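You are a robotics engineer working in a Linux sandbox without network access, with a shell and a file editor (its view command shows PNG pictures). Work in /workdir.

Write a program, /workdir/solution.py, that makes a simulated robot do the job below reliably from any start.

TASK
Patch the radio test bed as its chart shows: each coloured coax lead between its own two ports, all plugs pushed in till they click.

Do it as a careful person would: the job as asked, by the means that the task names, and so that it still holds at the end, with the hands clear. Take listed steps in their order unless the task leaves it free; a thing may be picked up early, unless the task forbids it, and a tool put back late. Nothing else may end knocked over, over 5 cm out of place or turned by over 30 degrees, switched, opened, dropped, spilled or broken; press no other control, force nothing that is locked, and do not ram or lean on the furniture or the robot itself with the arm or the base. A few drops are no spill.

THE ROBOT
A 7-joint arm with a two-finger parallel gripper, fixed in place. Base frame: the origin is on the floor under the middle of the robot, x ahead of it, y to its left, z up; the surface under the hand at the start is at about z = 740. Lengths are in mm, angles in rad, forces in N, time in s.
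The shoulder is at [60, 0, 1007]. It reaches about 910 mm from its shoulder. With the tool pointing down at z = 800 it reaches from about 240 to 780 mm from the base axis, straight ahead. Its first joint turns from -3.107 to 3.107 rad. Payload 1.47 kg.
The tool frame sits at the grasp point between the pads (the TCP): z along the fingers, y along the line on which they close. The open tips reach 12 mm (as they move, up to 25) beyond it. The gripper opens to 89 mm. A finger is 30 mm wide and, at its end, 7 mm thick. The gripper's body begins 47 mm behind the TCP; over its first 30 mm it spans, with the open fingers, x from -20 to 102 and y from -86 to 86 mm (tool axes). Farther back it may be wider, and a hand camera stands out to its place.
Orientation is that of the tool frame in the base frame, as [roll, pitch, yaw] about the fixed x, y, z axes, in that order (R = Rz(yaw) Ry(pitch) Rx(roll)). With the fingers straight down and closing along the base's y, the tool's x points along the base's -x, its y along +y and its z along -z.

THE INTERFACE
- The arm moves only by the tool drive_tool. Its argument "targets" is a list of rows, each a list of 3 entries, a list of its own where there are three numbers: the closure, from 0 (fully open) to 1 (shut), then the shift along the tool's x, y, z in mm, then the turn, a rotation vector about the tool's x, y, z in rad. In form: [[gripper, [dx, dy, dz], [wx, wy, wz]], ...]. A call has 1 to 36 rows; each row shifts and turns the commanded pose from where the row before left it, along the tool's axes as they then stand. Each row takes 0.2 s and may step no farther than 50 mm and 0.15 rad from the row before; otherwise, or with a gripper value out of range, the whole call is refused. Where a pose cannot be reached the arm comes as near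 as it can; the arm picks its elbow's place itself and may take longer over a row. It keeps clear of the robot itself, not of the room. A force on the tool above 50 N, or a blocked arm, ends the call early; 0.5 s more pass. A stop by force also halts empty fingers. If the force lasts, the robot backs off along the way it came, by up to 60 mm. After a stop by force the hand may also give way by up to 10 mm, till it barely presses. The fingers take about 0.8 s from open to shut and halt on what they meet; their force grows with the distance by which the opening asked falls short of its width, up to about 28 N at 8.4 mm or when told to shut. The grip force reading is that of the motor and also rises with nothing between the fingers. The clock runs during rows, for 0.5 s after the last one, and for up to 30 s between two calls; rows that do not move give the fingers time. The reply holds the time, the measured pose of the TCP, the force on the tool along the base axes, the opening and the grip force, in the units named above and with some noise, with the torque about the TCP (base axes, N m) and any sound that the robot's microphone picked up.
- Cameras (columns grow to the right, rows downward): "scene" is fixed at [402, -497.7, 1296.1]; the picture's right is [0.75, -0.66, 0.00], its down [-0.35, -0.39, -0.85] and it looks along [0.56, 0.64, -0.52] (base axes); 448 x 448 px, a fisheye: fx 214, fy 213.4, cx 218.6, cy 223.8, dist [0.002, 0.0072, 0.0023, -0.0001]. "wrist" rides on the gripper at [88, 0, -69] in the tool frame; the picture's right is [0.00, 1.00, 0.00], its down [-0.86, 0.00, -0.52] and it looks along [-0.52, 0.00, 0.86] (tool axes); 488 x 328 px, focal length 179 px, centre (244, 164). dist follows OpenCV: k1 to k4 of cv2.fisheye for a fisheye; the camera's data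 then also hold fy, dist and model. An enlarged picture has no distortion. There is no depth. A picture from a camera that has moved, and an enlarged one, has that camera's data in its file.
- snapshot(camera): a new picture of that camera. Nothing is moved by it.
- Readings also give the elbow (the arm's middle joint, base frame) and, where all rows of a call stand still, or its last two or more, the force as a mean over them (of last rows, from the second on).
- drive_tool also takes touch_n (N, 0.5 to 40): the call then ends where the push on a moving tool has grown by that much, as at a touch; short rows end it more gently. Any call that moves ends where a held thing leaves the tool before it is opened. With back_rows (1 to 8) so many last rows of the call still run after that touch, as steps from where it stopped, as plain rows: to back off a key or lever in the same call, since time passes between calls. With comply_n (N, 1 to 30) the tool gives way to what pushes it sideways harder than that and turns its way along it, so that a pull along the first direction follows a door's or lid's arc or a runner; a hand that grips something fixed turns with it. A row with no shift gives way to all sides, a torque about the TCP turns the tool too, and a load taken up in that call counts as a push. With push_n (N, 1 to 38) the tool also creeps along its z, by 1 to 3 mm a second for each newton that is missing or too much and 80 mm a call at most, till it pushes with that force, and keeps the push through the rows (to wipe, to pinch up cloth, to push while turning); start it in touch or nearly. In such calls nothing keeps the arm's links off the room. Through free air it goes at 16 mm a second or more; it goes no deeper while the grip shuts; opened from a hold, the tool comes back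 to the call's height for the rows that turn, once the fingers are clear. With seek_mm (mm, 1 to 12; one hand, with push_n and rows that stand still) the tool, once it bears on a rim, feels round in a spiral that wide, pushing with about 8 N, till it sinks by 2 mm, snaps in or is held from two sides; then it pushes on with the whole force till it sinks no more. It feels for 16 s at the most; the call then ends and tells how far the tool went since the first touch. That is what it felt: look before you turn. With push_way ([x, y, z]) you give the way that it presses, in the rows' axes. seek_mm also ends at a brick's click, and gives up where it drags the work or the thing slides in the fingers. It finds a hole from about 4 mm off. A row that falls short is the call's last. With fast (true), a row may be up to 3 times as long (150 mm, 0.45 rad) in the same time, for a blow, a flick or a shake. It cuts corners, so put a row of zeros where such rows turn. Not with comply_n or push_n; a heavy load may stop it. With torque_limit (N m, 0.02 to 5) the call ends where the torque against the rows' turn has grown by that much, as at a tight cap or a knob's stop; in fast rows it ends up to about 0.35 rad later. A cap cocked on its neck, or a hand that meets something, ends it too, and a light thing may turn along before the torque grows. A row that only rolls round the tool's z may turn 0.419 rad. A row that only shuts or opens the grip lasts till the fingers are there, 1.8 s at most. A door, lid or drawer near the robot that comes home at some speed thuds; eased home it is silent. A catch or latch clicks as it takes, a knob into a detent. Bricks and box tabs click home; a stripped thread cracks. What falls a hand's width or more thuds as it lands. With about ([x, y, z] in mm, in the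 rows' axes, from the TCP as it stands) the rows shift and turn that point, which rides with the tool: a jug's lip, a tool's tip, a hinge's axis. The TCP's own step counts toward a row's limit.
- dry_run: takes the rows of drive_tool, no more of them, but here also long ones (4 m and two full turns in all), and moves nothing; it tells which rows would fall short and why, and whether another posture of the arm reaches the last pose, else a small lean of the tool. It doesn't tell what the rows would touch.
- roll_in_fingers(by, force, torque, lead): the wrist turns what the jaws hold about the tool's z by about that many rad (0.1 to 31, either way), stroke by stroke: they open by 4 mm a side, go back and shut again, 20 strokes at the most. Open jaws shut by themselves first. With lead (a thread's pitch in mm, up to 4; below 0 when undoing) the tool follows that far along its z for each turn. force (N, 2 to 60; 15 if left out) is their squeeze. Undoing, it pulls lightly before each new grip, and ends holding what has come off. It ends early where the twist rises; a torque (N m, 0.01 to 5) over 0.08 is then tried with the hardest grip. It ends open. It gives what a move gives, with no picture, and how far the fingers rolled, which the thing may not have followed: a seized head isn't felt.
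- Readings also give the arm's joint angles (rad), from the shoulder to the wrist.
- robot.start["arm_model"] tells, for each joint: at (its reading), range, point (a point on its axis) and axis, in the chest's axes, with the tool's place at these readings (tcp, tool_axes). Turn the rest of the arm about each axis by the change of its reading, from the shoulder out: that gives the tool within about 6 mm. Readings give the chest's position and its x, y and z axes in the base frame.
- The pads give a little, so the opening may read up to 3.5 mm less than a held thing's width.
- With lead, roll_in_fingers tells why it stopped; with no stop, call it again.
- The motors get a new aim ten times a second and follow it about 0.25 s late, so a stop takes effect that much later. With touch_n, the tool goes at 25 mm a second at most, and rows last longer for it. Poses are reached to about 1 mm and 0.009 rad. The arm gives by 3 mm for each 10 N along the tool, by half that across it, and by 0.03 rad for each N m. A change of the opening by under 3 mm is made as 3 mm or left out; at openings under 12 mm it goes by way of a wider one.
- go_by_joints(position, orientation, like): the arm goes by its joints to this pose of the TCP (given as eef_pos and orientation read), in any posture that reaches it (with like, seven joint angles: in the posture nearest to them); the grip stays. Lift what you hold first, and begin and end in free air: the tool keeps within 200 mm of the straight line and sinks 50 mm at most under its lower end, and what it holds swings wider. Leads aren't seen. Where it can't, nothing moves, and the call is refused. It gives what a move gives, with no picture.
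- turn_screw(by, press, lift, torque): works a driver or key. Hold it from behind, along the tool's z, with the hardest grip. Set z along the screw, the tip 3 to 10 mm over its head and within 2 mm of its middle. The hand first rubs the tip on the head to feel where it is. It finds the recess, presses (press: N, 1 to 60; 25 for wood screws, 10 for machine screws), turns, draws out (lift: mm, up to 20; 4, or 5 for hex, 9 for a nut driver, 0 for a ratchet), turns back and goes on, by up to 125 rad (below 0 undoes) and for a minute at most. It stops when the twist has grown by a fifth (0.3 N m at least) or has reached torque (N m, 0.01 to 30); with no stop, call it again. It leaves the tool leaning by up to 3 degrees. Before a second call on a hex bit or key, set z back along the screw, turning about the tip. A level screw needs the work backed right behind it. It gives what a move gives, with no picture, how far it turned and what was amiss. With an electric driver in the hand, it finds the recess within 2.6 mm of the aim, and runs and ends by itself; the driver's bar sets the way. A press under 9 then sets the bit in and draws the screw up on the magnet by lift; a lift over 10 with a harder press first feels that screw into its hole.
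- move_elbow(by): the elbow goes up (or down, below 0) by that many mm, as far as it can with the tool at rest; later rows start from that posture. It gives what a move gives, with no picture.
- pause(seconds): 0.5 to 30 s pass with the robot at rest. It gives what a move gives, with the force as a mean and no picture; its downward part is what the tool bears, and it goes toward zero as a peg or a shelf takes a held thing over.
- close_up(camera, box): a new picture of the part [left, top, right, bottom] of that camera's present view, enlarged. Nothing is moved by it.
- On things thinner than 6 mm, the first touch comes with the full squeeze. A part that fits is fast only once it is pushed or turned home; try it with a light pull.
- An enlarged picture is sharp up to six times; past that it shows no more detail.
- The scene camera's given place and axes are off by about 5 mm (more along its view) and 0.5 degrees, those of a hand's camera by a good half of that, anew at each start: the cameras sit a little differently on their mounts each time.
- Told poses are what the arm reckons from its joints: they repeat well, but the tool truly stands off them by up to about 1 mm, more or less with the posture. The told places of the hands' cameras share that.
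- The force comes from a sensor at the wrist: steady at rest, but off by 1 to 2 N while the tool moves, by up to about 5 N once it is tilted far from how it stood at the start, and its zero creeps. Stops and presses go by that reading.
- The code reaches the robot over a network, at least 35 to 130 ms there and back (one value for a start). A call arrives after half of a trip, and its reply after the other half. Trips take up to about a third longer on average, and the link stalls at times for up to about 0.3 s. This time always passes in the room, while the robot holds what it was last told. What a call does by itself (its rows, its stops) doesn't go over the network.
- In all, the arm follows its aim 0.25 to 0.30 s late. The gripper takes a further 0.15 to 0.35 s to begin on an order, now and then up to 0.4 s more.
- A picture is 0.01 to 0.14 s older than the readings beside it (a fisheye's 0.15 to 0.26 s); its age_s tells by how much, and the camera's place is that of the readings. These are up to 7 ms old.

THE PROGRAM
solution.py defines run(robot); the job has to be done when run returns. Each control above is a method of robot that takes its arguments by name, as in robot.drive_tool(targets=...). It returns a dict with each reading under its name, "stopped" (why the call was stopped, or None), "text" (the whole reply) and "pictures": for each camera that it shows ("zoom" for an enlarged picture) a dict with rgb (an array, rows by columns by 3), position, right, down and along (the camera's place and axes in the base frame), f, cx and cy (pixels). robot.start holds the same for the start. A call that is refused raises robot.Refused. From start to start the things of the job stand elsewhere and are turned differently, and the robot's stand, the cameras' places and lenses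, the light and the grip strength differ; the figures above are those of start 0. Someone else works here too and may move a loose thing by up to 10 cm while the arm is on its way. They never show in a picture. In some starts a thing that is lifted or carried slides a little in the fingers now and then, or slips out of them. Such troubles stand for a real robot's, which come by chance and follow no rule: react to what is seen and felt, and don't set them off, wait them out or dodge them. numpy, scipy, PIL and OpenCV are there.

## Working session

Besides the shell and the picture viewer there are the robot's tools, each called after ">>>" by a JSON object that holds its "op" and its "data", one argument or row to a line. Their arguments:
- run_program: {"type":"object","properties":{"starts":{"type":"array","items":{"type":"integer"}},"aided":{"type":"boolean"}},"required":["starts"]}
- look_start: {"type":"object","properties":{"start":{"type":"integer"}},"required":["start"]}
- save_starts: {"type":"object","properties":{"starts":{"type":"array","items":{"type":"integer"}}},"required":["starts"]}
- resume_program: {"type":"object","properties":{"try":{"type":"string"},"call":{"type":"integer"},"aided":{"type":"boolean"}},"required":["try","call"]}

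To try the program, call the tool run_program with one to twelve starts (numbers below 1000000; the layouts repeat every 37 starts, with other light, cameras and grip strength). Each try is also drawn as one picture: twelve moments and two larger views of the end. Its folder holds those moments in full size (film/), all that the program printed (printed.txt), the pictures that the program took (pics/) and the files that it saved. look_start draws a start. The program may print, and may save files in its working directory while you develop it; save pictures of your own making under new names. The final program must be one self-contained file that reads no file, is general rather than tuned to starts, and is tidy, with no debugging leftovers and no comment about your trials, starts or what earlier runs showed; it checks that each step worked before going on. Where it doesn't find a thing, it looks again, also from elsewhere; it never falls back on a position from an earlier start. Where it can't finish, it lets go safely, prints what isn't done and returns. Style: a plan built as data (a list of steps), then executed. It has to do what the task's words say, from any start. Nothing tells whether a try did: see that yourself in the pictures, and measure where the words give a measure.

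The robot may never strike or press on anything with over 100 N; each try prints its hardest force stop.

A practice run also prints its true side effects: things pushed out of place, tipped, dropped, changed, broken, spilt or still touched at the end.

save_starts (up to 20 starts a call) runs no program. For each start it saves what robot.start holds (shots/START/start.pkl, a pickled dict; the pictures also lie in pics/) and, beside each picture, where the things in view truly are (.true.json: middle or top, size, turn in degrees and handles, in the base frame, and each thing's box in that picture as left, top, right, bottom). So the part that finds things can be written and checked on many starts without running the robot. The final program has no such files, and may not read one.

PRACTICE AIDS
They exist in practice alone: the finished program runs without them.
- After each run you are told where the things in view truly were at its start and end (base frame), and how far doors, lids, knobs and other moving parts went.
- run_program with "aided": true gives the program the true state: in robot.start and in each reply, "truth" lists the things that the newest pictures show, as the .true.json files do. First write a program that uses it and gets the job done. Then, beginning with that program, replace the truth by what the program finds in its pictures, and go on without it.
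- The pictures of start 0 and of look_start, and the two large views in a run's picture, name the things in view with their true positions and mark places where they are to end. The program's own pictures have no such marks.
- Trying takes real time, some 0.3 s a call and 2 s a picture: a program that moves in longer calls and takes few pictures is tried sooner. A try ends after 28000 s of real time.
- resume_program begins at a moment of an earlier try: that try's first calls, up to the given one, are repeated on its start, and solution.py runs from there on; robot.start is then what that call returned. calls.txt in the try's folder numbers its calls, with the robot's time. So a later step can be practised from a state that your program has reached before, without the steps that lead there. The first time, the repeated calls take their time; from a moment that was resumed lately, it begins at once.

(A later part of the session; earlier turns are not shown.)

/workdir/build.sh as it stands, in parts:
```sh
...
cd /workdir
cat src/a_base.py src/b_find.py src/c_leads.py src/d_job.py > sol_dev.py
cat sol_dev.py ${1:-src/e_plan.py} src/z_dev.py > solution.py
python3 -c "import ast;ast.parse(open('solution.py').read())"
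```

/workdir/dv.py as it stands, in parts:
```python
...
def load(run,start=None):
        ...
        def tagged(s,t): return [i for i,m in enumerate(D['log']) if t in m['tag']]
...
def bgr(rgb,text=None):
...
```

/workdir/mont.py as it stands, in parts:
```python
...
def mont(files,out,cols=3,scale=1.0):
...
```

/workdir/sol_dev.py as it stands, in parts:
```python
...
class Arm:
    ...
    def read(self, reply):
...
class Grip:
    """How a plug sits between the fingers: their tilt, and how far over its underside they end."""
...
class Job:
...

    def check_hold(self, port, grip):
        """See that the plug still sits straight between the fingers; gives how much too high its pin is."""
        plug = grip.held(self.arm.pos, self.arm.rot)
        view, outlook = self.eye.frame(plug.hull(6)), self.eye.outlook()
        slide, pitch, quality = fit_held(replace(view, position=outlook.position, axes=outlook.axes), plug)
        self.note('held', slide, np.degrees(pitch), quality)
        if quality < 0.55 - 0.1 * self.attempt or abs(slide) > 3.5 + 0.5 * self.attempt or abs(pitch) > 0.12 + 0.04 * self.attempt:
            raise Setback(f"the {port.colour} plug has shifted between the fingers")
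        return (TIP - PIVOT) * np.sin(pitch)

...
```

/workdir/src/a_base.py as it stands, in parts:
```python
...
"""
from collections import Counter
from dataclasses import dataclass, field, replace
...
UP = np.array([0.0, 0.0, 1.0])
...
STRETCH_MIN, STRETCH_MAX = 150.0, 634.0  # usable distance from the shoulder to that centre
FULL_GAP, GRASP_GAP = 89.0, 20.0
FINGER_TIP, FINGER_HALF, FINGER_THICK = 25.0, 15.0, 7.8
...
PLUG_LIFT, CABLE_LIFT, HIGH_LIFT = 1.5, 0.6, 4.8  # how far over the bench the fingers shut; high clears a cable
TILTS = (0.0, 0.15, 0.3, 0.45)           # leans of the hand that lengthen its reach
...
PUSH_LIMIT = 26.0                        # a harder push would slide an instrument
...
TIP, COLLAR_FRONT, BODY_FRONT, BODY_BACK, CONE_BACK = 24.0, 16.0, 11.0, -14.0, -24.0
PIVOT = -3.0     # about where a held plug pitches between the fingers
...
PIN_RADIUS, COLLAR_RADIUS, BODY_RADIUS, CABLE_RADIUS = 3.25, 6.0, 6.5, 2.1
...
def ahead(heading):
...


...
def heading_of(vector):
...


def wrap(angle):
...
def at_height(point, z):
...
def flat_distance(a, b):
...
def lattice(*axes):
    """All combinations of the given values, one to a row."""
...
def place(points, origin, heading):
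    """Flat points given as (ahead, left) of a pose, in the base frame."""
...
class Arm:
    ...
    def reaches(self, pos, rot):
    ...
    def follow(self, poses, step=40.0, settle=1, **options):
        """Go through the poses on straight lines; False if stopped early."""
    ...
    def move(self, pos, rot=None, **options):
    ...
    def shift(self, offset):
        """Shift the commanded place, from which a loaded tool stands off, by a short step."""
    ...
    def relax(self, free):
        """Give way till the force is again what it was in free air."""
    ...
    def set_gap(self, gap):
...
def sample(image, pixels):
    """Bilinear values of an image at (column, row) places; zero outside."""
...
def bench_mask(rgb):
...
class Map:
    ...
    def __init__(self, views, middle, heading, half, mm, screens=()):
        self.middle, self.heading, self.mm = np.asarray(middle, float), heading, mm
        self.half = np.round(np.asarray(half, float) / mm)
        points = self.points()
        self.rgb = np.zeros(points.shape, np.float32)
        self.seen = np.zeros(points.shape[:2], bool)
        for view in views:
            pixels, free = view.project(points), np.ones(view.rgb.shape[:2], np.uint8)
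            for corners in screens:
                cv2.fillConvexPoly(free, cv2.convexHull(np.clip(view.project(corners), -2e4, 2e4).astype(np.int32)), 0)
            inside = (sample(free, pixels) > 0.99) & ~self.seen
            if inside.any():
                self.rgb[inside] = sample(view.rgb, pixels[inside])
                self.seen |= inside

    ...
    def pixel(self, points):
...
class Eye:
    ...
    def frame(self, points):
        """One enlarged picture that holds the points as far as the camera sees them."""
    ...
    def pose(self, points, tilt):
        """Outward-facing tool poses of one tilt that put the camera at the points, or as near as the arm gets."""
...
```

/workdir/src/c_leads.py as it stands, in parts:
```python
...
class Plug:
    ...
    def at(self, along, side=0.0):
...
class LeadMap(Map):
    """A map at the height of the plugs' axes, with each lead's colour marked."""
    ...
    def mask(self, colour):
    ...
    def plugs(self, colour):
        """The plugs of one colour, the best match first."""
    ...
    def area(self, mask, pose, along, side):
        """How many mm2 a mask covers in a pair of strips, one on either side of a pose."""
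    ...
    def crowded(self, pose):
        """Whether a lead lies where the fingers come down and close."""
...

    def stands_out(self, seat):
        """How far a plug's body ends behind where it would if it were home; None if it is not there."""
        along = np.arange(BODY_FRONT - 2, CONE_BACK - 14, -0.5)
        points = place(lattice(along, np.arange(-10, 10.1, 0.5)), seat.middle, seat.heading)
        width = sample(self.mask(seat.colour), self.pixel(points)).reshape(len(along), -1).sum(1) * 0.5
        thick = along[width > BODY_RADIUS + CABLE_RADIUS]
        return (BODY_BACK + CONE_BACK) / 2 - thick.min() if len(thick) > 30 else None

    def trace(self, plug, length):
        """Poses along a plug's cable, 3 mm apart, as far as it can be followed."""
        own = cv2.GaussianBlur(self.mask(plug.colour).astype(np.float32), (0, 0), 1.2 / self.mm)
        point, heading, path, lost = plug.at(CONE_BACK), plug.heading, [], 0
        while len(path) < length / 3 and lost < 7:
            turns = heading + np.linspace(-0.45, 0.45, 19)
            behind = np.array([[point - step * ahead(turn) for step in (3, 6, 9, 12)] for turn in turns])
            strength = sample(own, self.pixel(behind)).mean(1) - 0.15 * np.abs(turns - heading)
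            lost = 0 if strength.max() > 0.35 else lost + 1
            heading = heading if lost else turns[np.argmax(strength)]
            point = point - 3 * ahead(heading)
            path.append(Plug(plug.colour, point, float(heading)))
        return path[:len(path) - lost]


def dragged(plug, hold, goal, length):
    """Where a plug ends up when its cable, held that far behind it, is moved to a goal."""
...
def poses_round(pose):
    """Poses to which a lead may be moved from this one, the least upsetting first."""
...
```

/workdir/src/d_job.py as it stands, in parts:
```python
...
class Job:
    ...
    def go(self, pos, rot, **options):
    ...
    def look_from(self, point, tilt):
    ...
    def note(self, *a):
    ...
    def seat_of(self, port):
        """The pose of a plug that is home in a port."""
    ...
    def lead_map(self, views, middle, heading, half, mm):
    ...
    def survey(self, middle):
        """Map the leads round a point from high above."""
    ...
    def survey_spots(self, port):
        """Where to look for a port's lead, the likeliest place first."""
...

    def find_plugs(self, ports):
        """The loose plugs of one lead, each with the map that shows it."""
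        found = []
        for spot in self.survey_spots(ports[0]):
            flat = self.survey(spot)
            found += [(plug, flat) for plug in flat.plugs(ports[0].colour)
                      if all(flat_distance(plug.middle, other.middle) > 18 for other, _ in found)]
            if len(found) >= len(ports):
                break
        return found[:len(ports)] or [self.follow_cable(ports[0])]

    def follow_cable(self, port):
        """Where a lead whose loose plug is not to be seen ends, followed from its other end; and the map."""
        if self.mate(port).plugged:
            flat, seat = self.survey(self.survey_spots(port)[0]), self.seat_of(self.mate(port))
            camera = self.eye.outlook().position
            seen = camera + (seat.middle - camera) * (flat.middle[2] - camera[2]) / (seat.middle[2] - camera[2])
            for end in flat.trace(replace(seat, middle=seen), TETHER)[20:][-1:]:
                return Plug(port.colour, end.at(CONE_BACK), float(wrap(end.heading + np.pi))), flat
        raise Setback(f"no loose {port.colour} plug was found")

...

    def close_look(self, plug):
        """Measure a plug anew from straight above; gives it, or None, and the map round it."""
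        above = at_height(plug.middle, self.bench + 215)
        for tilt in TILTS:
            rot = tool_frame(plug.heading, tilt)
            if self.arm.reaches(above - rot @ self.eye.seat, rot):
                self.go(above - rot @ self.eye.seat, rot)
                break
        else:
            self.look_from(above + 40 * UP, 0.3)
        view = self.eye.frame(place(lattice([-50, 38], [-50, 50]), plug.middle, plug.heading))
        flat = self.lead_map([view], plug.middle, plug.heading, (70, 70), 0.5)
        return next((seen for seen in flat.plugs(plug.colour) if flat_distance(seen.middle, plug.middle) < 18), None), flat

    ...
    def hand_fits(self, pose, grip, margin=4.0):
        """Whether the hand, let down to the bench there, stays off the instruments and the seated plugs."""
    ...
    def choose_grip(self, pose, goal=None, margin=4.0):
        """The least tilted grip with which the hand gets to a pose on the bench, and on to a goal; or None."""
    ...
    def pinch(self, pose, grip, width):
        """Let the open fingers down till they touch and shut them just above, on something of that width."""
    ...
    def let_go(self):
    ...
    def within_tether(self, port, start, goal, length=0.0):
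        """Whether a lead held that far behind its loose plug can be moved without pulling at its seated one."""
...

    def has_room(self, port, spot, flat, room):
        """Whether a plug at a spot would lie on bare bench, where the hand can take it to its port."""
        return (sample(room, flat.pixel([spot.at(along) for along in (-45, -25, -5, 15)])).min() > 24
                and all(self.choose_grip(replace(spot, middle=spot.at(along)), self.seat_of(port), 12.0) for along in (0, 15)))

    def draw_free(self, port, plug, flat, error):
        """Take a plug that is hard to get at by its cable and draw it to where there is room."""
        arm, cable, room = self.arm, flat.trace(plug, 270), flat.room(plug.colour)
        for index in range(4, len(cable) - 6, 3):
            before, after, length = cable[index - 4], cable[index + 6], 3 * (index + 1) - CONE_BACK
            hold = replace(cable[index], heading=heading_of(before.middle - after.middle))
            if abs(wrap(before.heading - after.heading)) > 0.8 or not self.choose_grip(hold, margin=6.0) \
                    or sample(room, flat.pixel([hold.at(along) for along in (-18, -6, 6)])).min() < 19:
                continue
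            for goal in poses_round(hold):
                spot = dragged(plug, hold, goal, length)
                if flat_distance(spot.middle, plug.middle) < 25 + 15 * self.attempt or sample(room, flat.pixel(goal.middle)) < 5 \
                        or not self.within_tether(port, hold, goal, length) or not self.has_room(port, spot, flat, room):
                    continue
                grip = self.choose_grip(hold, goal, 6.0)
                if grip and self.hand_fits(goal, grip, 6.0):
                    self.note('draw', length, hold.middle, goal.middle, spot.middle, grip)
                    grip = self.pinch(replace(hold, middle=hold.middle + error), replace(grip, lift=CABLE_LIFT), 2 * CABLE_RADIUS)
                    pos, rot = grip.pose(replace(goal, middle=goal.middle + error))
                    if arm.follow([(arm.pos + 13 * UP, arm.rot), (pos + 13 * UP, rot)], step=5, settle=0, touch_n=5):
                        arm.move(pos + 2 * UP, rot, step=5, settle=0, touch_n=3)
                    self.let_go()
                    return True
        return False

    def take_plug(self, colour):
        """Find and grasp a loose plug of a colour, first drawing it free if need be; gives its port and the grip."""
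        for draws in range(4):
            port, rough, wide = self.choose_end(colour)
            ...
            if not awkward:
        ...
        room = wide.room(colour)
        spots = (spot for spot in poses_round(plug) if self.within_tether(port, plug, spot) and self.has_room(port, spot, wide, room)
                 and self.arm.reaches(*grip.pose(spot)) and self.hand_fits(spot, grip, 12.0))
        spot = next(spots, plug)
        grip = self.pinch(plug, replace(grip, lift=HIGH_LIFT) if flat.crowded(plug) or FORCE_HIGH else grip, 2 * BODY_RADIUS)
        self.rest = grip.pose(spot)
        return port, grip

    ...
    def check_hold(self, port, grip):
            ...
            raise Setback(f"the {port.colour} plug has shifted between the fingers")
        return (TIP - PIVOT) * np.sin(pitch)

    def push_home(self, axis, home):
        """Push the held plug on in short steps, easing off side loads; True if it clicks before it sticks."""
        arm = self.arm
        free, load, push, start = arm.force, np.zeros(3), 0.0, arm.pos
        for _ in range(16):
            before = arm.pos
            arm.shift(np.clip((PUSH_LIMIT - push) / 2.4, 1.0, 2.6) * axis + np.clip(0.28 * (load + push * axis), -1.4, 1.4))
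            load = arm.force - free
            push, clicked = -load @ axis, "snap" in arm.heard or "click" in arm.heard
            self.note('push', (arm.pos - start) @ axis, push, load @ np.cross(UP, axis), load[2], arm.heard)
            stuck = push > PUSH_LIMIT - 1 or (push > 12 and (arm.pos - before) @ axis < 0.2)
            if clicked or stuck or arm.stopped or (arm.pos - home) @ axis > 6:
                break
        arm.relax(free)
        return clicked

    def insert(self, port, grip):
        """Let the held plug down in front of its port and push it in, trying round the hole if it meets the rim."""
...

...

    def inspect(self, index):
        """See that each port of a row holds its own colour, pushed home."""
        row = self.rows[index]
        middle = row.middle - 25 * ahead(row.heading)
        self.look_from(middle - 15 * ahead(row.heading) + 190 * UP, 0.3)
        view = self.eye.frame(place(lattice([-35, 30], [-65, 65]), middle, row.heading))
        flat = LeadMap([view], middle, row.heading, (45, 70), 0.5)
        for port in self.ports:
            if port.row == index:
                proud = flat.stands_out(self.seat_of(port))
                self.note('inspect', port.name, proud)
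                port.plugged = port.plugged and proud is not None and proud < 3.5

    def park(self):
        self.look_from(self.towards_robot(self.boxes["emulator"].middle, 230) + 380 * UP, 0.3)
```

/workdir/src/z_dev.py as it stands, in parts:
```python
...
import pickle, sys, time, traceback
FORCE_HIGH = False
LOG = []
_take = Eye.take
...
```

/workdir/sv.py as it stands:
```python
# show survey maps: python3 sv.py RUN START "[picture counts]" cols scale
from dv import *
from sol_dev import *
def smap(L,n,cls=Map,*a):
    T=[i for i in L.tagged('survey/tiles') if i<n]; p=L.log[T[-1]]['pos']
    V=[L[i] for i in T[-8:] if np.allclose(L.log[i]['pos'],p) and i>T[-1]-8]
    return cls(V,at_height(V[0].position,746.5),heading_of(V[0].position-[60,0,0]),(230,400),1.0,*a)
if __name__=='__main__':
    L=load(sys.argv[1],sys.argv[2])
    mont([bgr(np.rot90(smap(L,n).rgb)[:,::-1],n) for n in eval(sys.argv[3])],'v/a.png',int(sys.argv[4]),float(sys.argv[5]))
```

```bash
cd /workdir && cat > sm.py <<'E'
import sys,glob,re,numpy as np
# compact summary of runs
V=len(sys.argv)>3
for d in sorted(glob.glob(f'/workdir/runs/{int(sys.argv[1]):03d}_start{sys.argv[2] if len(sys.argv)>2 else "*"}')):
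    N=open(d+'/notes.txt').read().split('\n'); print('==',d[14:],N[-2])
    F=[];ins=[];pk=0;H=[]
    for l in N:
        w=l.split('] ',1)[-1].split()
        if not w: continue
        s=re.sub(r'(\d\.\d)\d+',r'\1',l.replace('Grip(tilt=','G(').replace(', lift=1.5',''))
        s=re.sub(r'(\d\d)\.\d',r'\1',s); s=re.sub(r', 74\d\]',']',s)
        if w[0]=='push': pk=max(pk,float(w[2])); click=len(w)>5
        elif w[0]=='depth': F.append('%.0f'%pk+('' if click else 'X(%.0f)'%float(w[1]))); pk=0
        elif w[0]=='lettering': (float(w[1])<.9 or max(map(abs,eval(''.join(w[2:]))))>1.5) and print('  ',s)
        elif w[0]=='inspect': ins.append(w[-1][:4])
        elif w[0]=='touch': abs(float(w[1]))>1.2 and print('  ',s)
        elif w[0] in('carried','lifted'): np.linalg.norm(eval(l[l.index('[',2):l.rindex(']')+1]))>4 and print('  ',s)
        elif w[0]=='held': (abs(float(w[1]))>2.5 or abs(float(w[2]))>4.5 or float(w[3])<.7) and print('  ',s)
        elif w[0] in ('aim','pinched','real','bench','order') or l.endswith('1.000'): V and print('  ',s)
        elif 'Grip(' in l and l.endswith('  ') and w[0]!='draw': V and print('  ',s)
        else: print('  ',s[:170])
    print('   F',' '.join(F)); 
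    if any(x=='None' or abs(float(x)+1)>2.6 for x in ins) or len(ins)!=12: print('   inspect',' '.join(ins))
E
python3 sm.py 16
```

```text
== 016_start21 [285 t778] real time 894.617
   [34 t62] covers {'green': {'yellow'}, 'orange': {'green'}}
   [61 t82] receiver A purple [899, 115] 0.2 None awkward 
   [61 t82] SETBACK the purple plug cannot be taken where it lies
   [88 t104] receiver A purple [899, 115] 0.2 None awkward 
   [88 t104] SETBACK the purple plug cannot be taken where it lies
   [136 t178] receiver A purple [840, 116] 0.1 None awkward 
   [136 t178] draw 129 [713, 115] [592, 160] [719, 138] G(0.0)
   [168 t264] transmitter A red [259, 741] 1.2 None awkward 
   [168 t264] draw 129 [237, 616] [140, 637] [237, 722] G(0.4)
   [227 t484] IN 1 yellow [391, 218] -0.1 G(0.0) awkward crowded
   [227 t484] SETBACK the yellow plug cannot be taken where it lies
   [234 t492] IN 1 yellow [391, 218] -0.1 G(0.0) awkward crowded
   [234 t501] touch 4.0 [0.0, 0.0, -0.8]
   F 23 13 14 18 13 16 18 12 15 15 12 20
== 016_start5 [277 t898] real time 1073.400
   [34 t64] covers {'red': {'yellow'}}
   [81 t182] receiver A purple [811, 51] 0.4 None awkward 
   [81 t182] draw 66 [750, 29] [694, -19] [750, 14] G(0.4)
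   [175 t577] transmitter A red [174, 474] 1.2 G(0.0) awkward crowded
   [175 t577] SETBACK the red plug cannot be taken where it lies
   [188 t589] transmitter A red [174, 474] 1.2 G(0.0) awkward crowded
   [188 t611] carried [1.4, -5.6, -2.1] 12
   [218 t742] covers {}
   [231 t762] SETBACK the red lead snagged or slipped as it was lifted
   [238 t776] transmitter A red [222, 575] 0.6 G(0.0)  crowded
   [238 t783] touch 8.7 [0.1, 0.4, 3.9]
   [238 t783] SETBACK the fingers came down on something
   [245 t794] transmitter A red [222, 575] 0.6 G(0.0) awkward crowded
   [245 t794] draw 48 [181, 553] [154, 483] [166, 529] G(0.0)
   [252 t817] transmitter A red [222, 575] 0.7 None awkward crowded
   [252 t817] draw 48 [184, 550] [162, 478] [171, 525] G(0.0)
   [252 t824] touch 28 [-0.1, -0.2, 27]
   [252 t824] SETBACK the fingers came down on something
   [259 t834] transmitter A red [223, 575] 0.7 None awkward crowded
   [259 t834] draw 48 [184, 550] [163, 478] [171, 525] G(0.0)
   [259 t842] touch 22 [-0.1, -0.2, 22]
   [259 t842] SETBACK the fingers came down on something
   [266 t853] transmitter A red [223, 575] 0.7 None awkward crowded
   [266 t853] draw 48 [184, 550] [157, 453] [186, 490] G(0.0)
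   [266 t860] touch 22 [-1.1, 0.3, 21]
   [266 t860] SETBACK the fingers came down on something
   [273 t870] transmitter A red [222, 574] 0.7 G(0.0) awkward crowded
   [273 t870] draw 48 [184, 549] [157, 453] [186, 490] G(0.0)
   [273 t883] SETBACK the fingers did not reach the bench
   F 14 17 15 22 14 15 14 12 17X(-5) 14X(-8) 22 13 12 16
   inspect None 0.50 -1.0 -1.0 -2.0 -2.0 -2.0 -1.0 -2.5 -3.0 -2.5 -1.0 0.50 18.5 -0.5 -0.5 -2.0 -1.5 -1.0 -2.0 -2.5 -2.0 -2.0 -1.5
== 016_start8 [171 t703] real time 804.745
   [33 t64] covers {'yellow': {'red'}}
   [70 t167] receiver B green [521, -529] -0.6 None awkward 
   [70 t167] draw 102 [451, -459] [366, -407] [445, -471] G(0.4)
   [104 t330] IN 1 yellow [457, 44] 0.0 G(0.0) awkward crowded
   [104 t330] draw 48 [409, 46] [360, 56] [401, 31] G(0.0)
   F 12 15 13 11 13 20 16 15 14 15 11 14
```

View /workdir/runs/016_start5/film.png

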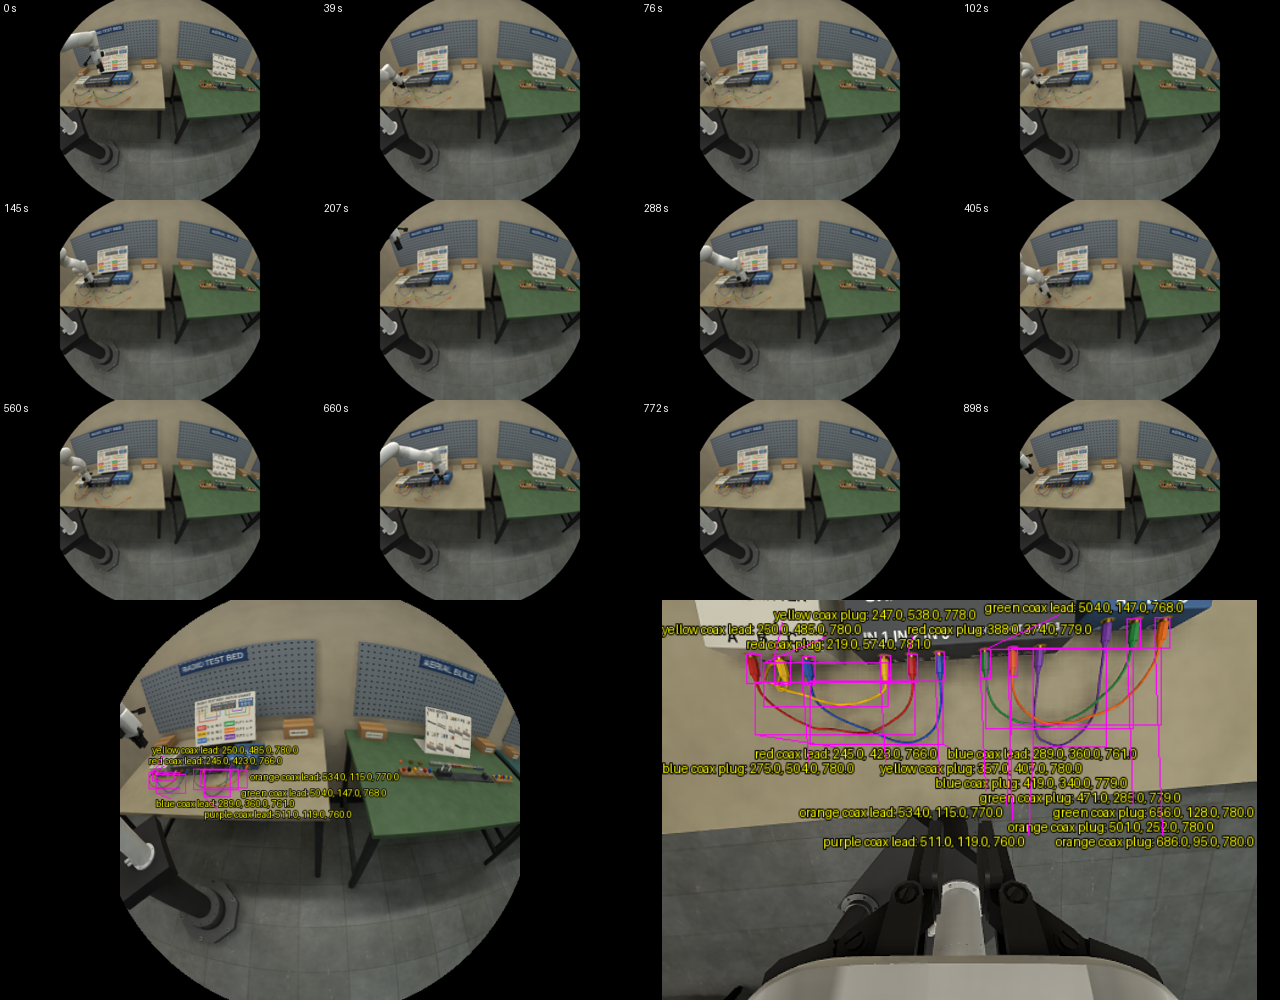

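```bash
cd /workdir && python3 - <<'E'
from sv import *
L=load(16,5); T=L.tagged('inspect'); print(T)
mont([bgr(L[i].rgb,i) for i in (174,189,190,T[0],T[4])]+[bgr(np.rot90(smap(L,187).rgb)[:,::-1][:400,100:700],187)],'v/a.png',3,.9)
E
awk '/^\[(15[0-9]|16[0-9]) /' runs/016_start5/notes.txt | cut -c1-100 | grep -v "lifted\|carried" | tail -32
```

```text
[208, 209, 210, 211, 273, 274, 275, 276]
[160 t501] IN 2 red [301.02, 171.03, 746.8] -0.203 Grip(tilt=0.0, lift=1.5)  
[160 t510] touch -0.100 [-0.25, -0.34, -4.9]
[160 t513] pinched 12.900 5.100
[161 t526] lettering 0.997 [0.1, 0.2]
[162 t526] held -0.400 1.558 0.957
[162 t531] push 2.271 1.130 0.138 0.900 
[162 t532] push 3.538 4.790 0.216 2.190 
[162 t534] push 4.245 8.045 -0.180 3.780 
[162 t535] push 4.669 12.151 -0.534 3.850 
[162 t536] push 5.800 14.310 -1.119 4.080 
[162 t537] push 5.946 17.097 0.087 4.000 
[162 t539] depth -5.126 [-1.05, -1.54, -1.0]
[162 t542] push 2.047 0.157 -0.359 0.360 
[162 t544] push 3.036 4.232 -0.168 1.230 
[162 t545] push 3.183 9.597 0.488 3.150 
[162 t546] push 3.324 13.970 0.096 4.060 
[162 t547] depth -8.347 [-0.97, -1.99, -0.87]
[162 t551] push 2.622 0.044 -0.164 -0.240 
[162 t552] push 3.504 2.518 -1.042 -0.070 
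[162 t553] push 4.640 6.809 -0.731 1.220 
[162 t555] push 5.347 11.994 -1.187 3.890 
[162 t556] push 6.126 13.877 -0.332 3.920 
[162 t557] push 6.550 16.969 -0.333 3.750 
[162 t558] push 7.749 21.703 -0.936 4.320 
[162 t560] push 10.864 19.154 -0.579 0.920 snap
[162 t562] depth -1.017 [-1.22, -1.55, -0.27]
```

View /workdir/v/a.png

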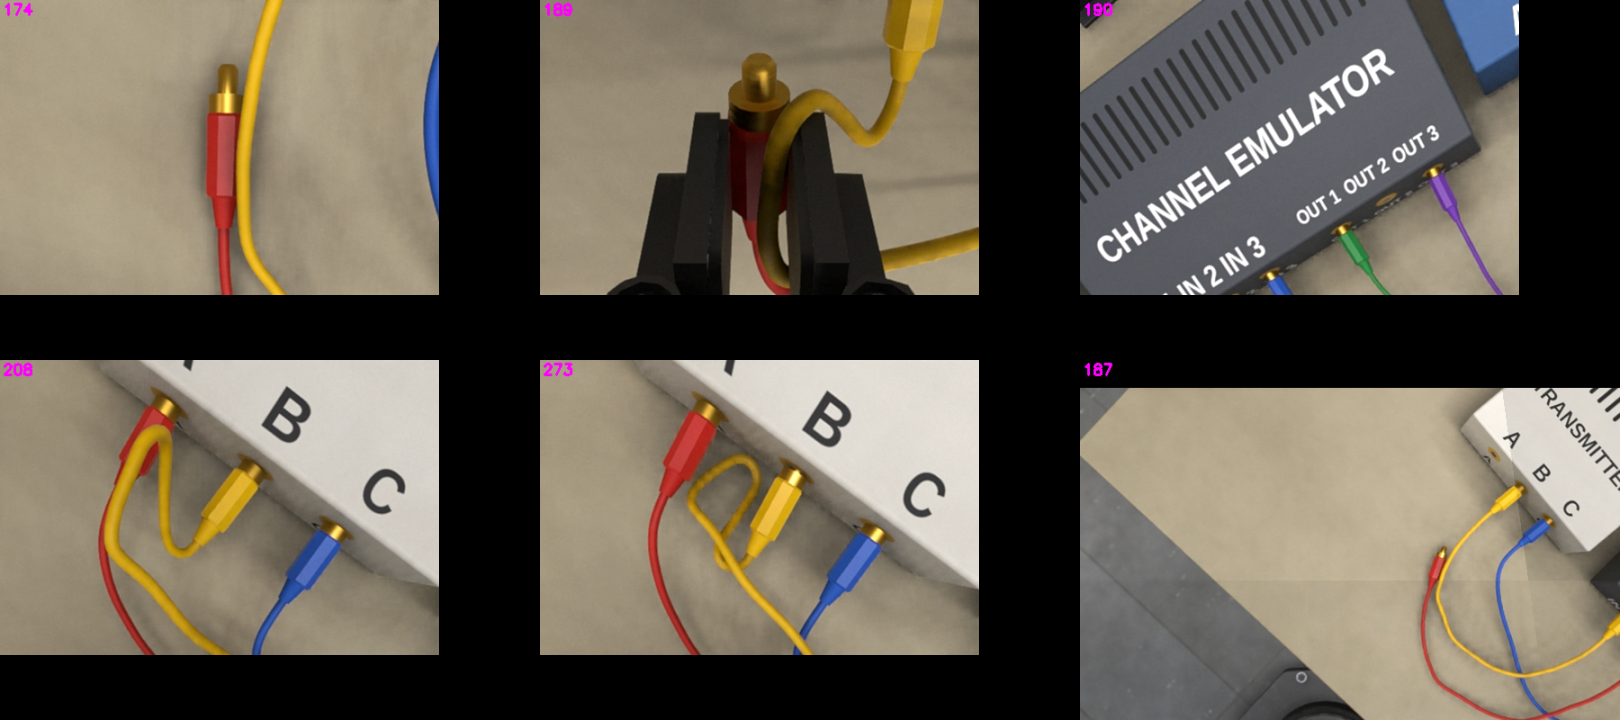

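```bash
cd /workdir && python3 - <<'E'
from dv import *
import sol_dev as S
from scipy.spatial.transform import Rotation
for run,s,pics in ((16,5,(162,)),(16,8,None)):
    L=load(run,s); T=L.tagged('check_hold')
    for n in pics or [t+1 for t in T[:3]]:
        tr=[t for t in L.trace if t[-1]==n]; rot=L.log[n-1]['rot']; ax=rot[:,0]; p0=np.array(tr[1][2]); f0=np.array(tr[1][4])
        print(s,n,p0,tr[1][3])
        print('  '+' | '.join('%s %.1f z%.1f F%.0f Fz%.1f p%.3f'%(t[1][:2],(np.array(t[2])-p0)@ax,t[2][2]-p0[2],-(np.array(t[4])-f0)@ax,t[4][2]-f0[2],0) for t in tr[1:13]).replace(' p0.000',''))
E
grep -n "drive_tool" runs/016_start8/calls.txt | sed -n '30,34p' | cut -c1-300
```

```text
5 162 [379.  364.1 803.5] [0.32, 0.35, 0.54, 2.17, -0.27, 0.69, 0.3]
  mo 0.0 z0.0 F0 Fz0.0 | pu 2.3 z0.2 F1 Fz0.9 | pu 3.5 z0.2 F5 Fz2.2 | pu 4.2 z0.3 F8 Fz3.8 | pu 4.7 z0.6 F12 Fz3.9 | pu 5.8 z0.6 F14 Fz4.1 | pu 5.9 z0.8 F17 Fz4.0 | re 5.7 z0.2 F1 Fz-0.9 | mo -3.0 z0.2 F0 Fz-0.2 | mo -0.4 z-2.3 F-0 Fz-0.4 | pu 1.7 z-2.4 F-0 Fz-0.1 | pu 2.6 z-2.6 F4 Fz0.8
8 42 [503.  249.5 802.9] [0.34, 0.37, 0.18, 2.08, -0.1, 0.7, 0.66]
  mo 0.0 z0.0 F0 Fz0.0 | pu 2.5 z0.2 F1 Fz0.8 | pu 4.1 z0.2 F3 Fz1.8 | pu 4.6 z0.2 F7 Fz3.4 | pu 5.5 z0.5 F9 Fz2.6 | pu 6.5 z0.7 F11 Fz2.4 | pu 8.7 z0.9 F12 Fz2.5 | pu 10.7 z0.9 F12 Fz0.9 | re 10.3 z0.5 F1 Fz-0.7 | le 10.6 z0.7 F0 Fz0.2 | mo 10.5 z46.7 F0 Fz0.3 | tr -149.8 z442.8 F1 Fz0.8
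8 51 [516.2 -16.2 802.6] [-0.13, 0.22, 0.09, 2.29, -0.03, 0.63, -0.05]
  mo 0.0 z0.0 F0 Fz0.0 | pu 2.6 z0.3 F0 Fz-0.3 | pu 4.3 z0.6 F3 Fz2.4 | pu 5.1 z0.8 F6 Fz3.3 | pu 5.9 z0.8 F9 Fz3.1 | pu 6.7 z1.2 F11 Fz3.3 | pu 7.9 z1.4 F15 Fz5.1 | pu 9.8 z1.2 F14 Fz1.5 | pu 12.1 z1.3 F15 Fz1.5 | re 11.6 z0.8 F2 Fz0.0 | re 11.6 z0.8 F-0 Fz-2.6 | re 11.6 z0.5 F1 Fz-0.4
8 79 [ 465.6 -384.5  802.2] [-0.74, 0.5, -0.02, 1.87, 0.02, 0.77, -0.8]
  mo 0.0 z0.0 F0 Fz0.0 | pu 2.8 z0.5 F0 Fz1.4 | pu 4.1 z0.5 F2 Fz1.4 | pu 5.2 z0.6 F6 Fz2.7 | pu 6.2 z0.8 F8 Fz3.1 | pu 7.0 z1.0 F11 Fz3.0 | pu 7.6 z1.1 F13 Fz2.2 | pu 10.2 z1.0 F12 Fz0.6 | re 10.1 z0.5 F2 Fz0.0 | le 10.1 z0.6 F0 Fz0.2 | mo 9.9 z47.2 F0 Fz0.2 | tr -123.7 z444.3 F1 Fz0.6
71:71 81.2 s drive_tool
72:72 82.4 s drive_tool
73:73 83.5 s drive_tool
74:74 85.1 s drive_tool
75:75 89.1 s drive_tool
```

```bash
cd /workdir && cat > t9.py <<'E'
from dv import *
import re
A=[]
for run,s in eval(sys.argv[1]):
    L=load(run,s); N=open(L.dir+'/notes.txt').read(); R=[]
    for i in L.tagged('insert/check_hold') or L.tagged('insert/held_'):
        tr=[t for t in L.trace if t[-1]==i+1]; rot=L.log[i]['rot']
        k=[j for j,t in enumerate(tr) if t[1].startswith('push')]; r=[j for j,t in enumerate(tr) if t[1]=='relax']
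        if not k or not any('snap' in t[6] for t in tr): continue
        a,b=tr[k[0]-1],tr[r[-1]]
        d=np.array(b[2])-a[2]+(np.array(b[4])-a[4])/3.3
        m=re.search(r'\[%d t\d+\] held (\S+) (\S+) '%(i+1),N)
        R.append([d[2],d@rot[:,1]]+([float(m[1]),float(m[2])] if run>15 else [0,0]))
    R=np.array(R); A.append(R); print(run,s,'dz %.1f+-%.1f  dy %.1f+-%.1f slide %.1f pitch %.1f'%(R[:,0].mean(),R[:,0].std(),R[:,1].mean(),R[:,1].std(),*R[:,2:].mean(0)),np.round(R[:,0],1) if len(sys.argv)>2 else '')
A=np.concatenate(A); print('all',A.mean(0).round(2),A.std(0).round(2)); print('fit dz~slide,pitch,1',np.linalg.lstsq(np.c_[A[:,2:],np.ones(len(A))],A[:,0],rcond=None)[0].round(2))
E
python3 t9.py "((15,1),(15,3),(15,4),(15,5),(15,8),(15,21))"; python3 t9.py "((16,5),(16,8),(16,21))" v
```

```text
15 1 dz 0.1+-0.5  dy -0.3+-0.4 slide 0.0 pitch 0.0 
15 3 dz -0.6+-0.5  dy -0.7+-0.6 slide 0.0 pitch 0.0 
15 4 dz -0.2+-0.4  dy 0.3+-0.6 slide 0.0 pitch 0.0 
15 5 dz -0.7+-0.9  dy 0.6+-0.7 slide 0.0 pitch 0.0 
15 8 dz -0.4+-0.4  dy 0.3+-0.7 slide 0.0 pitch 0.0 
15 21 dz -0.1+-0.3  dy -0.2+-0.4 slide 0.0 pitch 0.0 
all [-0.3  0.   0.   0. ] [0.6  0.72 0.   0.  ]
fit dz~slide,pitch,1 [ 0.   0.  -0.3]
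16 5 dz -0.3+-0.7  dy 0.6+-0.4 slide -1.1 pitch 0.4 [-0.2  0.3 -0.4  0.1 -0.6 -0.2 -0.4 -0.2  1.  -2.  -0.2 -0.5]
16 8 dz 0.3+-0.4  dy 0.3+-0.7 slide -0.2 pitch 1.5 [ 0.3  0.4  0.5  0.4 -1.   0.5  0.4  0.6  0.2  0.6  0.3  0. ]
16 21 dz -0.1+-1.0  dy -0.2+-0.6 slide -0.4 pitch 0.8 [-1.9  0.8 -1.7 -0.   0.1  1.1 -1.1  0.5 -0.3  0.   0.3  1.3]
all [-0.02  0.23 -0.54  0.9 ] [0.75 0.65 0.7  1.16]
fit dz~slide,pitch,1 [ 0.12  0.32 -0.24]
```

```bash
cd /workdir && python3 - <<'E'
s=open('src/a_base.py').read()
s=s.replace("FULL_GAP, GRASP_GAP = 89.0, 20.0","FULL_GAP, GRASP_GAP, NARROW_GAP = 89.0, 20.0, 16.0")
s=s.replace("""        self.middle, self.heading, self.mm = np.asarray(middle, float), heading, mm
""","""        self.views, self.middle, self.heading, self.mm = views, np.asarray(middle, float), heading, mm
""")
open('src/a_base.py','w').write(s)

s=open('src/c_leads.py').read()
a=s.index('    def stands_out'); b=s.index('    def trace')
s=s[:a]+'''    def bare(self, seat):
        """Whether the bench shows where a plug should be."""
        own, bench = (self.area(mask, seat, (BODY_BACK, 6), (0, 5)) for mask in (self.mask(seat.colour), bench_mask(self.rgb)))
        return own < 90 and bench > 60

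    def stands_out(self, seat):
        """How far a plug's body reaches back beyond where it would end if it were home."""
        along = np.arange(BODY_BACK + 4, CONE_BACK - 14, -0.5)
        points = place(lattice(along, np.arange(-7, 7.1, 0.5)), seat.middle, seat.heading)
        width = sample(self.mask(seat.colour), self.pixel(points)).reshape(len(along), -1).sum(1) * 0.5
        return (BODY_BACK + CONE_BACK) / 2 - along[np.argmin(width > BODY_RADIUS + CABLE_RADIUS)]

'''+s[b:]
open('src/c_leads.py','w').write(s)

s=open('src/d_job.py').read()
a=s.index('    def find_plugs'); b=s.index('    def close_look')
s=s[:a]+'''    def find_plugs(self, ports):
        """The loose plugs of one lead, each with a map of all that was seen round it."""
        found, views = [], []
        for spot in self.survey_spots(ports[0]):
            flat = self.survey(spot)
            views += flat.views
            found += [(plug, flat) for plug in flat.plugs(ports[0].colour)
                      if all(flat_distance(plug.middle, other.middle) > 18 for other, _ in found)]
            if len(found) >= len(ports):
                break
        return [(plug, self.lead_map(flat.views + views, plug.middle, 0.0, (380, 380), 1.0))
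                for plug, flat in found[:len(ports)] or [self.follow_cable(ports[0])]]

'''+s[s.index('    def follow_cable'):]
s=s.replace('''    def has_room(self, port, spot, flat, room):
        """Whether a plug at a spot would lie on bare bench, where the hand can take it to its port."""
        return (sample(room, flat.pixel([spot.at(along) for along in (-45, -25, -5, 15)])).min() > 24
''','''    def has_room(self, port, spot, flat, room, margin):
        """Whether a plug at a spot would lie on bare bench, where the hand can take it to its port."""
        return (sample(room, flat.pixel([spot.at(along) for along in range(-35, 26, 10)])).min() > margin
''')
a=s.index('    def draw_free'); b=s.index('    def take_plug')
s=s[:a]+'''    def ways_to_draw(self, port, plug, flat):
        """Where a plug's cable can be held and moved to so that the plug gets room: the best ways first."""
        cable, room = flat.trace(plug, 270), flat.room(plug.colour)
        for margin, index in itertools.product((24, 11), range(4, len(cable) - 6, 3)):
            before, after, length = cable[index - 4], cable[index + 6], 3 * (index + 1) - CONE_BACK
            hold = replace(cable[index], heading=heading_of(before.middle - after.middle))
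            if abs(wrap(before.heading - after.heading)) > 0.8 or not self.choose_grip(hold, margin=6.0) \\
                    or sample(room, flat.pixel([hold.at(along) for along in (-18, -6, 6)])).min() < 19:
                continue
            for goal in poses_round(hold):
                spot = dragged(plug, hold, goal, length)
                if flat_distance(spot.middle, plug.middle) > 25 + 10 * self.attempt and sample(room, flat.pixel(goal.middle)) > 5 \\
                        and self.within_tether(port, hold, goal, length) and self.has_room(port, spot, flat, room, margin):
                    grip = self.choose_grip(hold, goal, 6.0)
                    if grip and self.hand_fits(goal, grip, 6.0):
                        self.note('draw', margin, length, hold.middle, goal.middle, spot.middle, grip)
                        yield hold, goal, replace(grip, lift=CABLE_LIFT)

    def draw_free(self, port, plug, flat, error):
        """Take a plug that is hard to get at by its cable and draw it to where there is room; False if there is no way."""
        arm = self.arm
        for hold, goal, grip in self.ways_to_draw(port, plug, flat):
            grip = self.pinch(replace(hold, middle=hold.middle + error), grip, 2 * CABLE_RADIUS)
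            pos, rot = grip.pose(replace(goal, middle=goal.middle + error))
            if arm.follow([(arm.pos + 13 * UP, arm.rot), (pos + 13 * UP, rot)], step=5, settle=0, touch_n=5):
                arm.move(pos + 2 * UP, rot, step=5, settle=0, touch_n=3)
            self.let_go()
            return True
        return False

'''+s[b:]
s=s.replace("self.has_room(port, spot, wide, room)\n","self.has_room(port, spot, wide, room, 24)\n")
s=s.replace('''        grip = self.pinch(plug, replace(grip, lift=HIGH_LIFT) if flat.crowded(plug) or FORCE_HIGH else grip, 2 * BODY_RADIUS)
''','''        if flat.crowded(plug):
            self.arm.set_gap(NARROW_GAP)
            grip = replace(grip, lift=HIGH_LIFT)
        grip = self.pinch(plug, grip, 2 * BODY_RADIUS)
''')
s=s.replace("        return (TIP - PIVOT) * np.sin(pitch)\n","        return (TIP - PIVOT) * np.sin(pitch - np.clip(pitch, -0.02, 0.04)) + 0.2\n")
a=s.index('    def push_home'); b=s.index('    def insert')
s=s[:a]+'''    def push_home(self, axis, home):
        """Push the held plug on in short steps, easing off side loads; True if it clicks before it sticks."""
        arm = self.arm
        free, load, push, depths = arm.force, np.zeros(3), 0.0, [-np.inf] * 2
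        for _ in range(18):
            arm.shift(np.clip((PUSH_LIMIT - push) / 2.4, 1.0, 2.6) * axis + np.clip(0.28 * (load + push * axis), -1.4, 1.4))
            load = arm.force - free
            push, clicked = -load @ axis, "snap" in arm.heard or "click" in arm.heard
            depths.append((arm.pos - home) @ axis)
            self.note('push', depths[-1] + 11, push, load @ np.cross(UP, axis), load[2], arm.heard)
            stuck = push > PUSH_LIMIT - 1 or (push > 12 and depths[-1] - depths[-3] < 0.45)
            if clicked or stuck or arm.stopped or depths[-1] > 6:
                break
        arm.relax(free)
        return clicked

'''+s[b:]
a=s.index('    def inspect'); b=s.index('    def park')
s=s[:a]+'''    def inspect(self, index):
        """See that the plugs of a row are still there and home; push on any that stands out."""
        row = self.rows[index]
        middle = row.middle - 25 * ahead(row.heading)
        self.look_from(middle - 15 * ahead(row.heading) + 190 * UP, 0.3)
        view = self.eye.frame(place(lattice([-35, 30], [-65, 65]), middle, row.heading))
        flat = LeadMap([view], middle, row.heading, (45, 70), 0.5)
        for port in [port for port in self.ports if port.row == index and port.plugged]:
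            seat = self.seat_of(port)
            port.plugged, proud = not flat.bare(seat), flat.stands_out(seat)
            self.note('inspect', port.name, proud if port.plugged else None)
            if port.plugged and proud > 2.5:
                self.press_again(seat, proud)

    def press_again(self, seat, proud):
        arm = self.arm
        grip = next((grip for grip in map(Grip, TILTS) if arm.reaches(*grip.pose(seat))), Grip(TILTS[-1]))
        pos, rot = grip.pose(replace(seat, middle=seat.at(-min(proud, TIP - COLLAR_FRONT))))
        self.go(at_height(pos, self.clear_height), rot)
        if arm.move(pos, rot, step=10, settle=2, touch_n=4):
            arm.set_gap(0)
            if abs(arm.gap - 2 * BODY_RADIUS) < 1.8:
                self.push_home(ahead(seat.heading), grip.pose(seat)[0])
        self.let_go()

'''+s[b:]
open('src/d_job.py','w').write(s)
s=open('src/a_base.py').read()
s=s.replace("from collections import Counter","import itertools\nfrom collections import Counter")
open('src/a_base.py','w').write(s)
s=open('src/z_dev.py').read().replace("FORCE_HIGH = False\n","")
open('src/z_dev.py','w').write(s)
E
./build.sh; cat > /tmp/a.py <<'E'
import sys; sys.path.insert(0,'/workdir')
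from sv import *
from numpy import array
import re
for run,s in ((16,5),(16,8),(15,8),(15,21)):
    L=load(run,s); j=L.job
    rows=[(array(eval(a)),float(b)) for a,b in re.findall(r"Row\(box='\w+', middle=array\((\[.*?\])\), heading=(?:np.float64\()?([-\d.e]+)",j,re.S)]
    cols=re.findall(r"Port\(name='[^']*', colour='(\w+)'",j); out=[]
    for k,i in enumerate(L.tagged('inspect')):
        m,h=rows[k%4]; f=LeadMap([L[i]],m-25*ahead(h),h,(45,70),.5)
        for q in range(3):
            seat=Plug(cols[k%4*3+q],place([-16,45*(1-q)],m,h),h); out.append('BARE' if f.bare(seat) else '%.1f'%f.stands_out(seat))
    print(run,s,' '.join(out))
E
python3 /tmp/a.py
```

```text
16 5 -9.0 -2.0 -0.5 -2.5 -1.5 -1.5 -1.5 -0.5 -2.0 -2.5 -2.0 -0.5 1.0 -0.5 0.0 -1.5 -1.5 -1.0 -0.5 -1.5 -2.0 -1.5 -1.5 -1.0
16 8 -1.5 -1.5 -1.0 -1.0 -2.5 -2.0 0.0 -1.5 -2.0 -2.0 -2.0 -1.0
15 8 -1.0 -0.5 0.5 0.0 -1.0 0.0 -1.0 -0.5 -1.0 -2.0 BARE 0.0
15 21 -1.0 -1.5 -1.5 1.0 -2.0 -1.5 BARE -1.5 -1.5 -1.0 -2.5 -0.5
```

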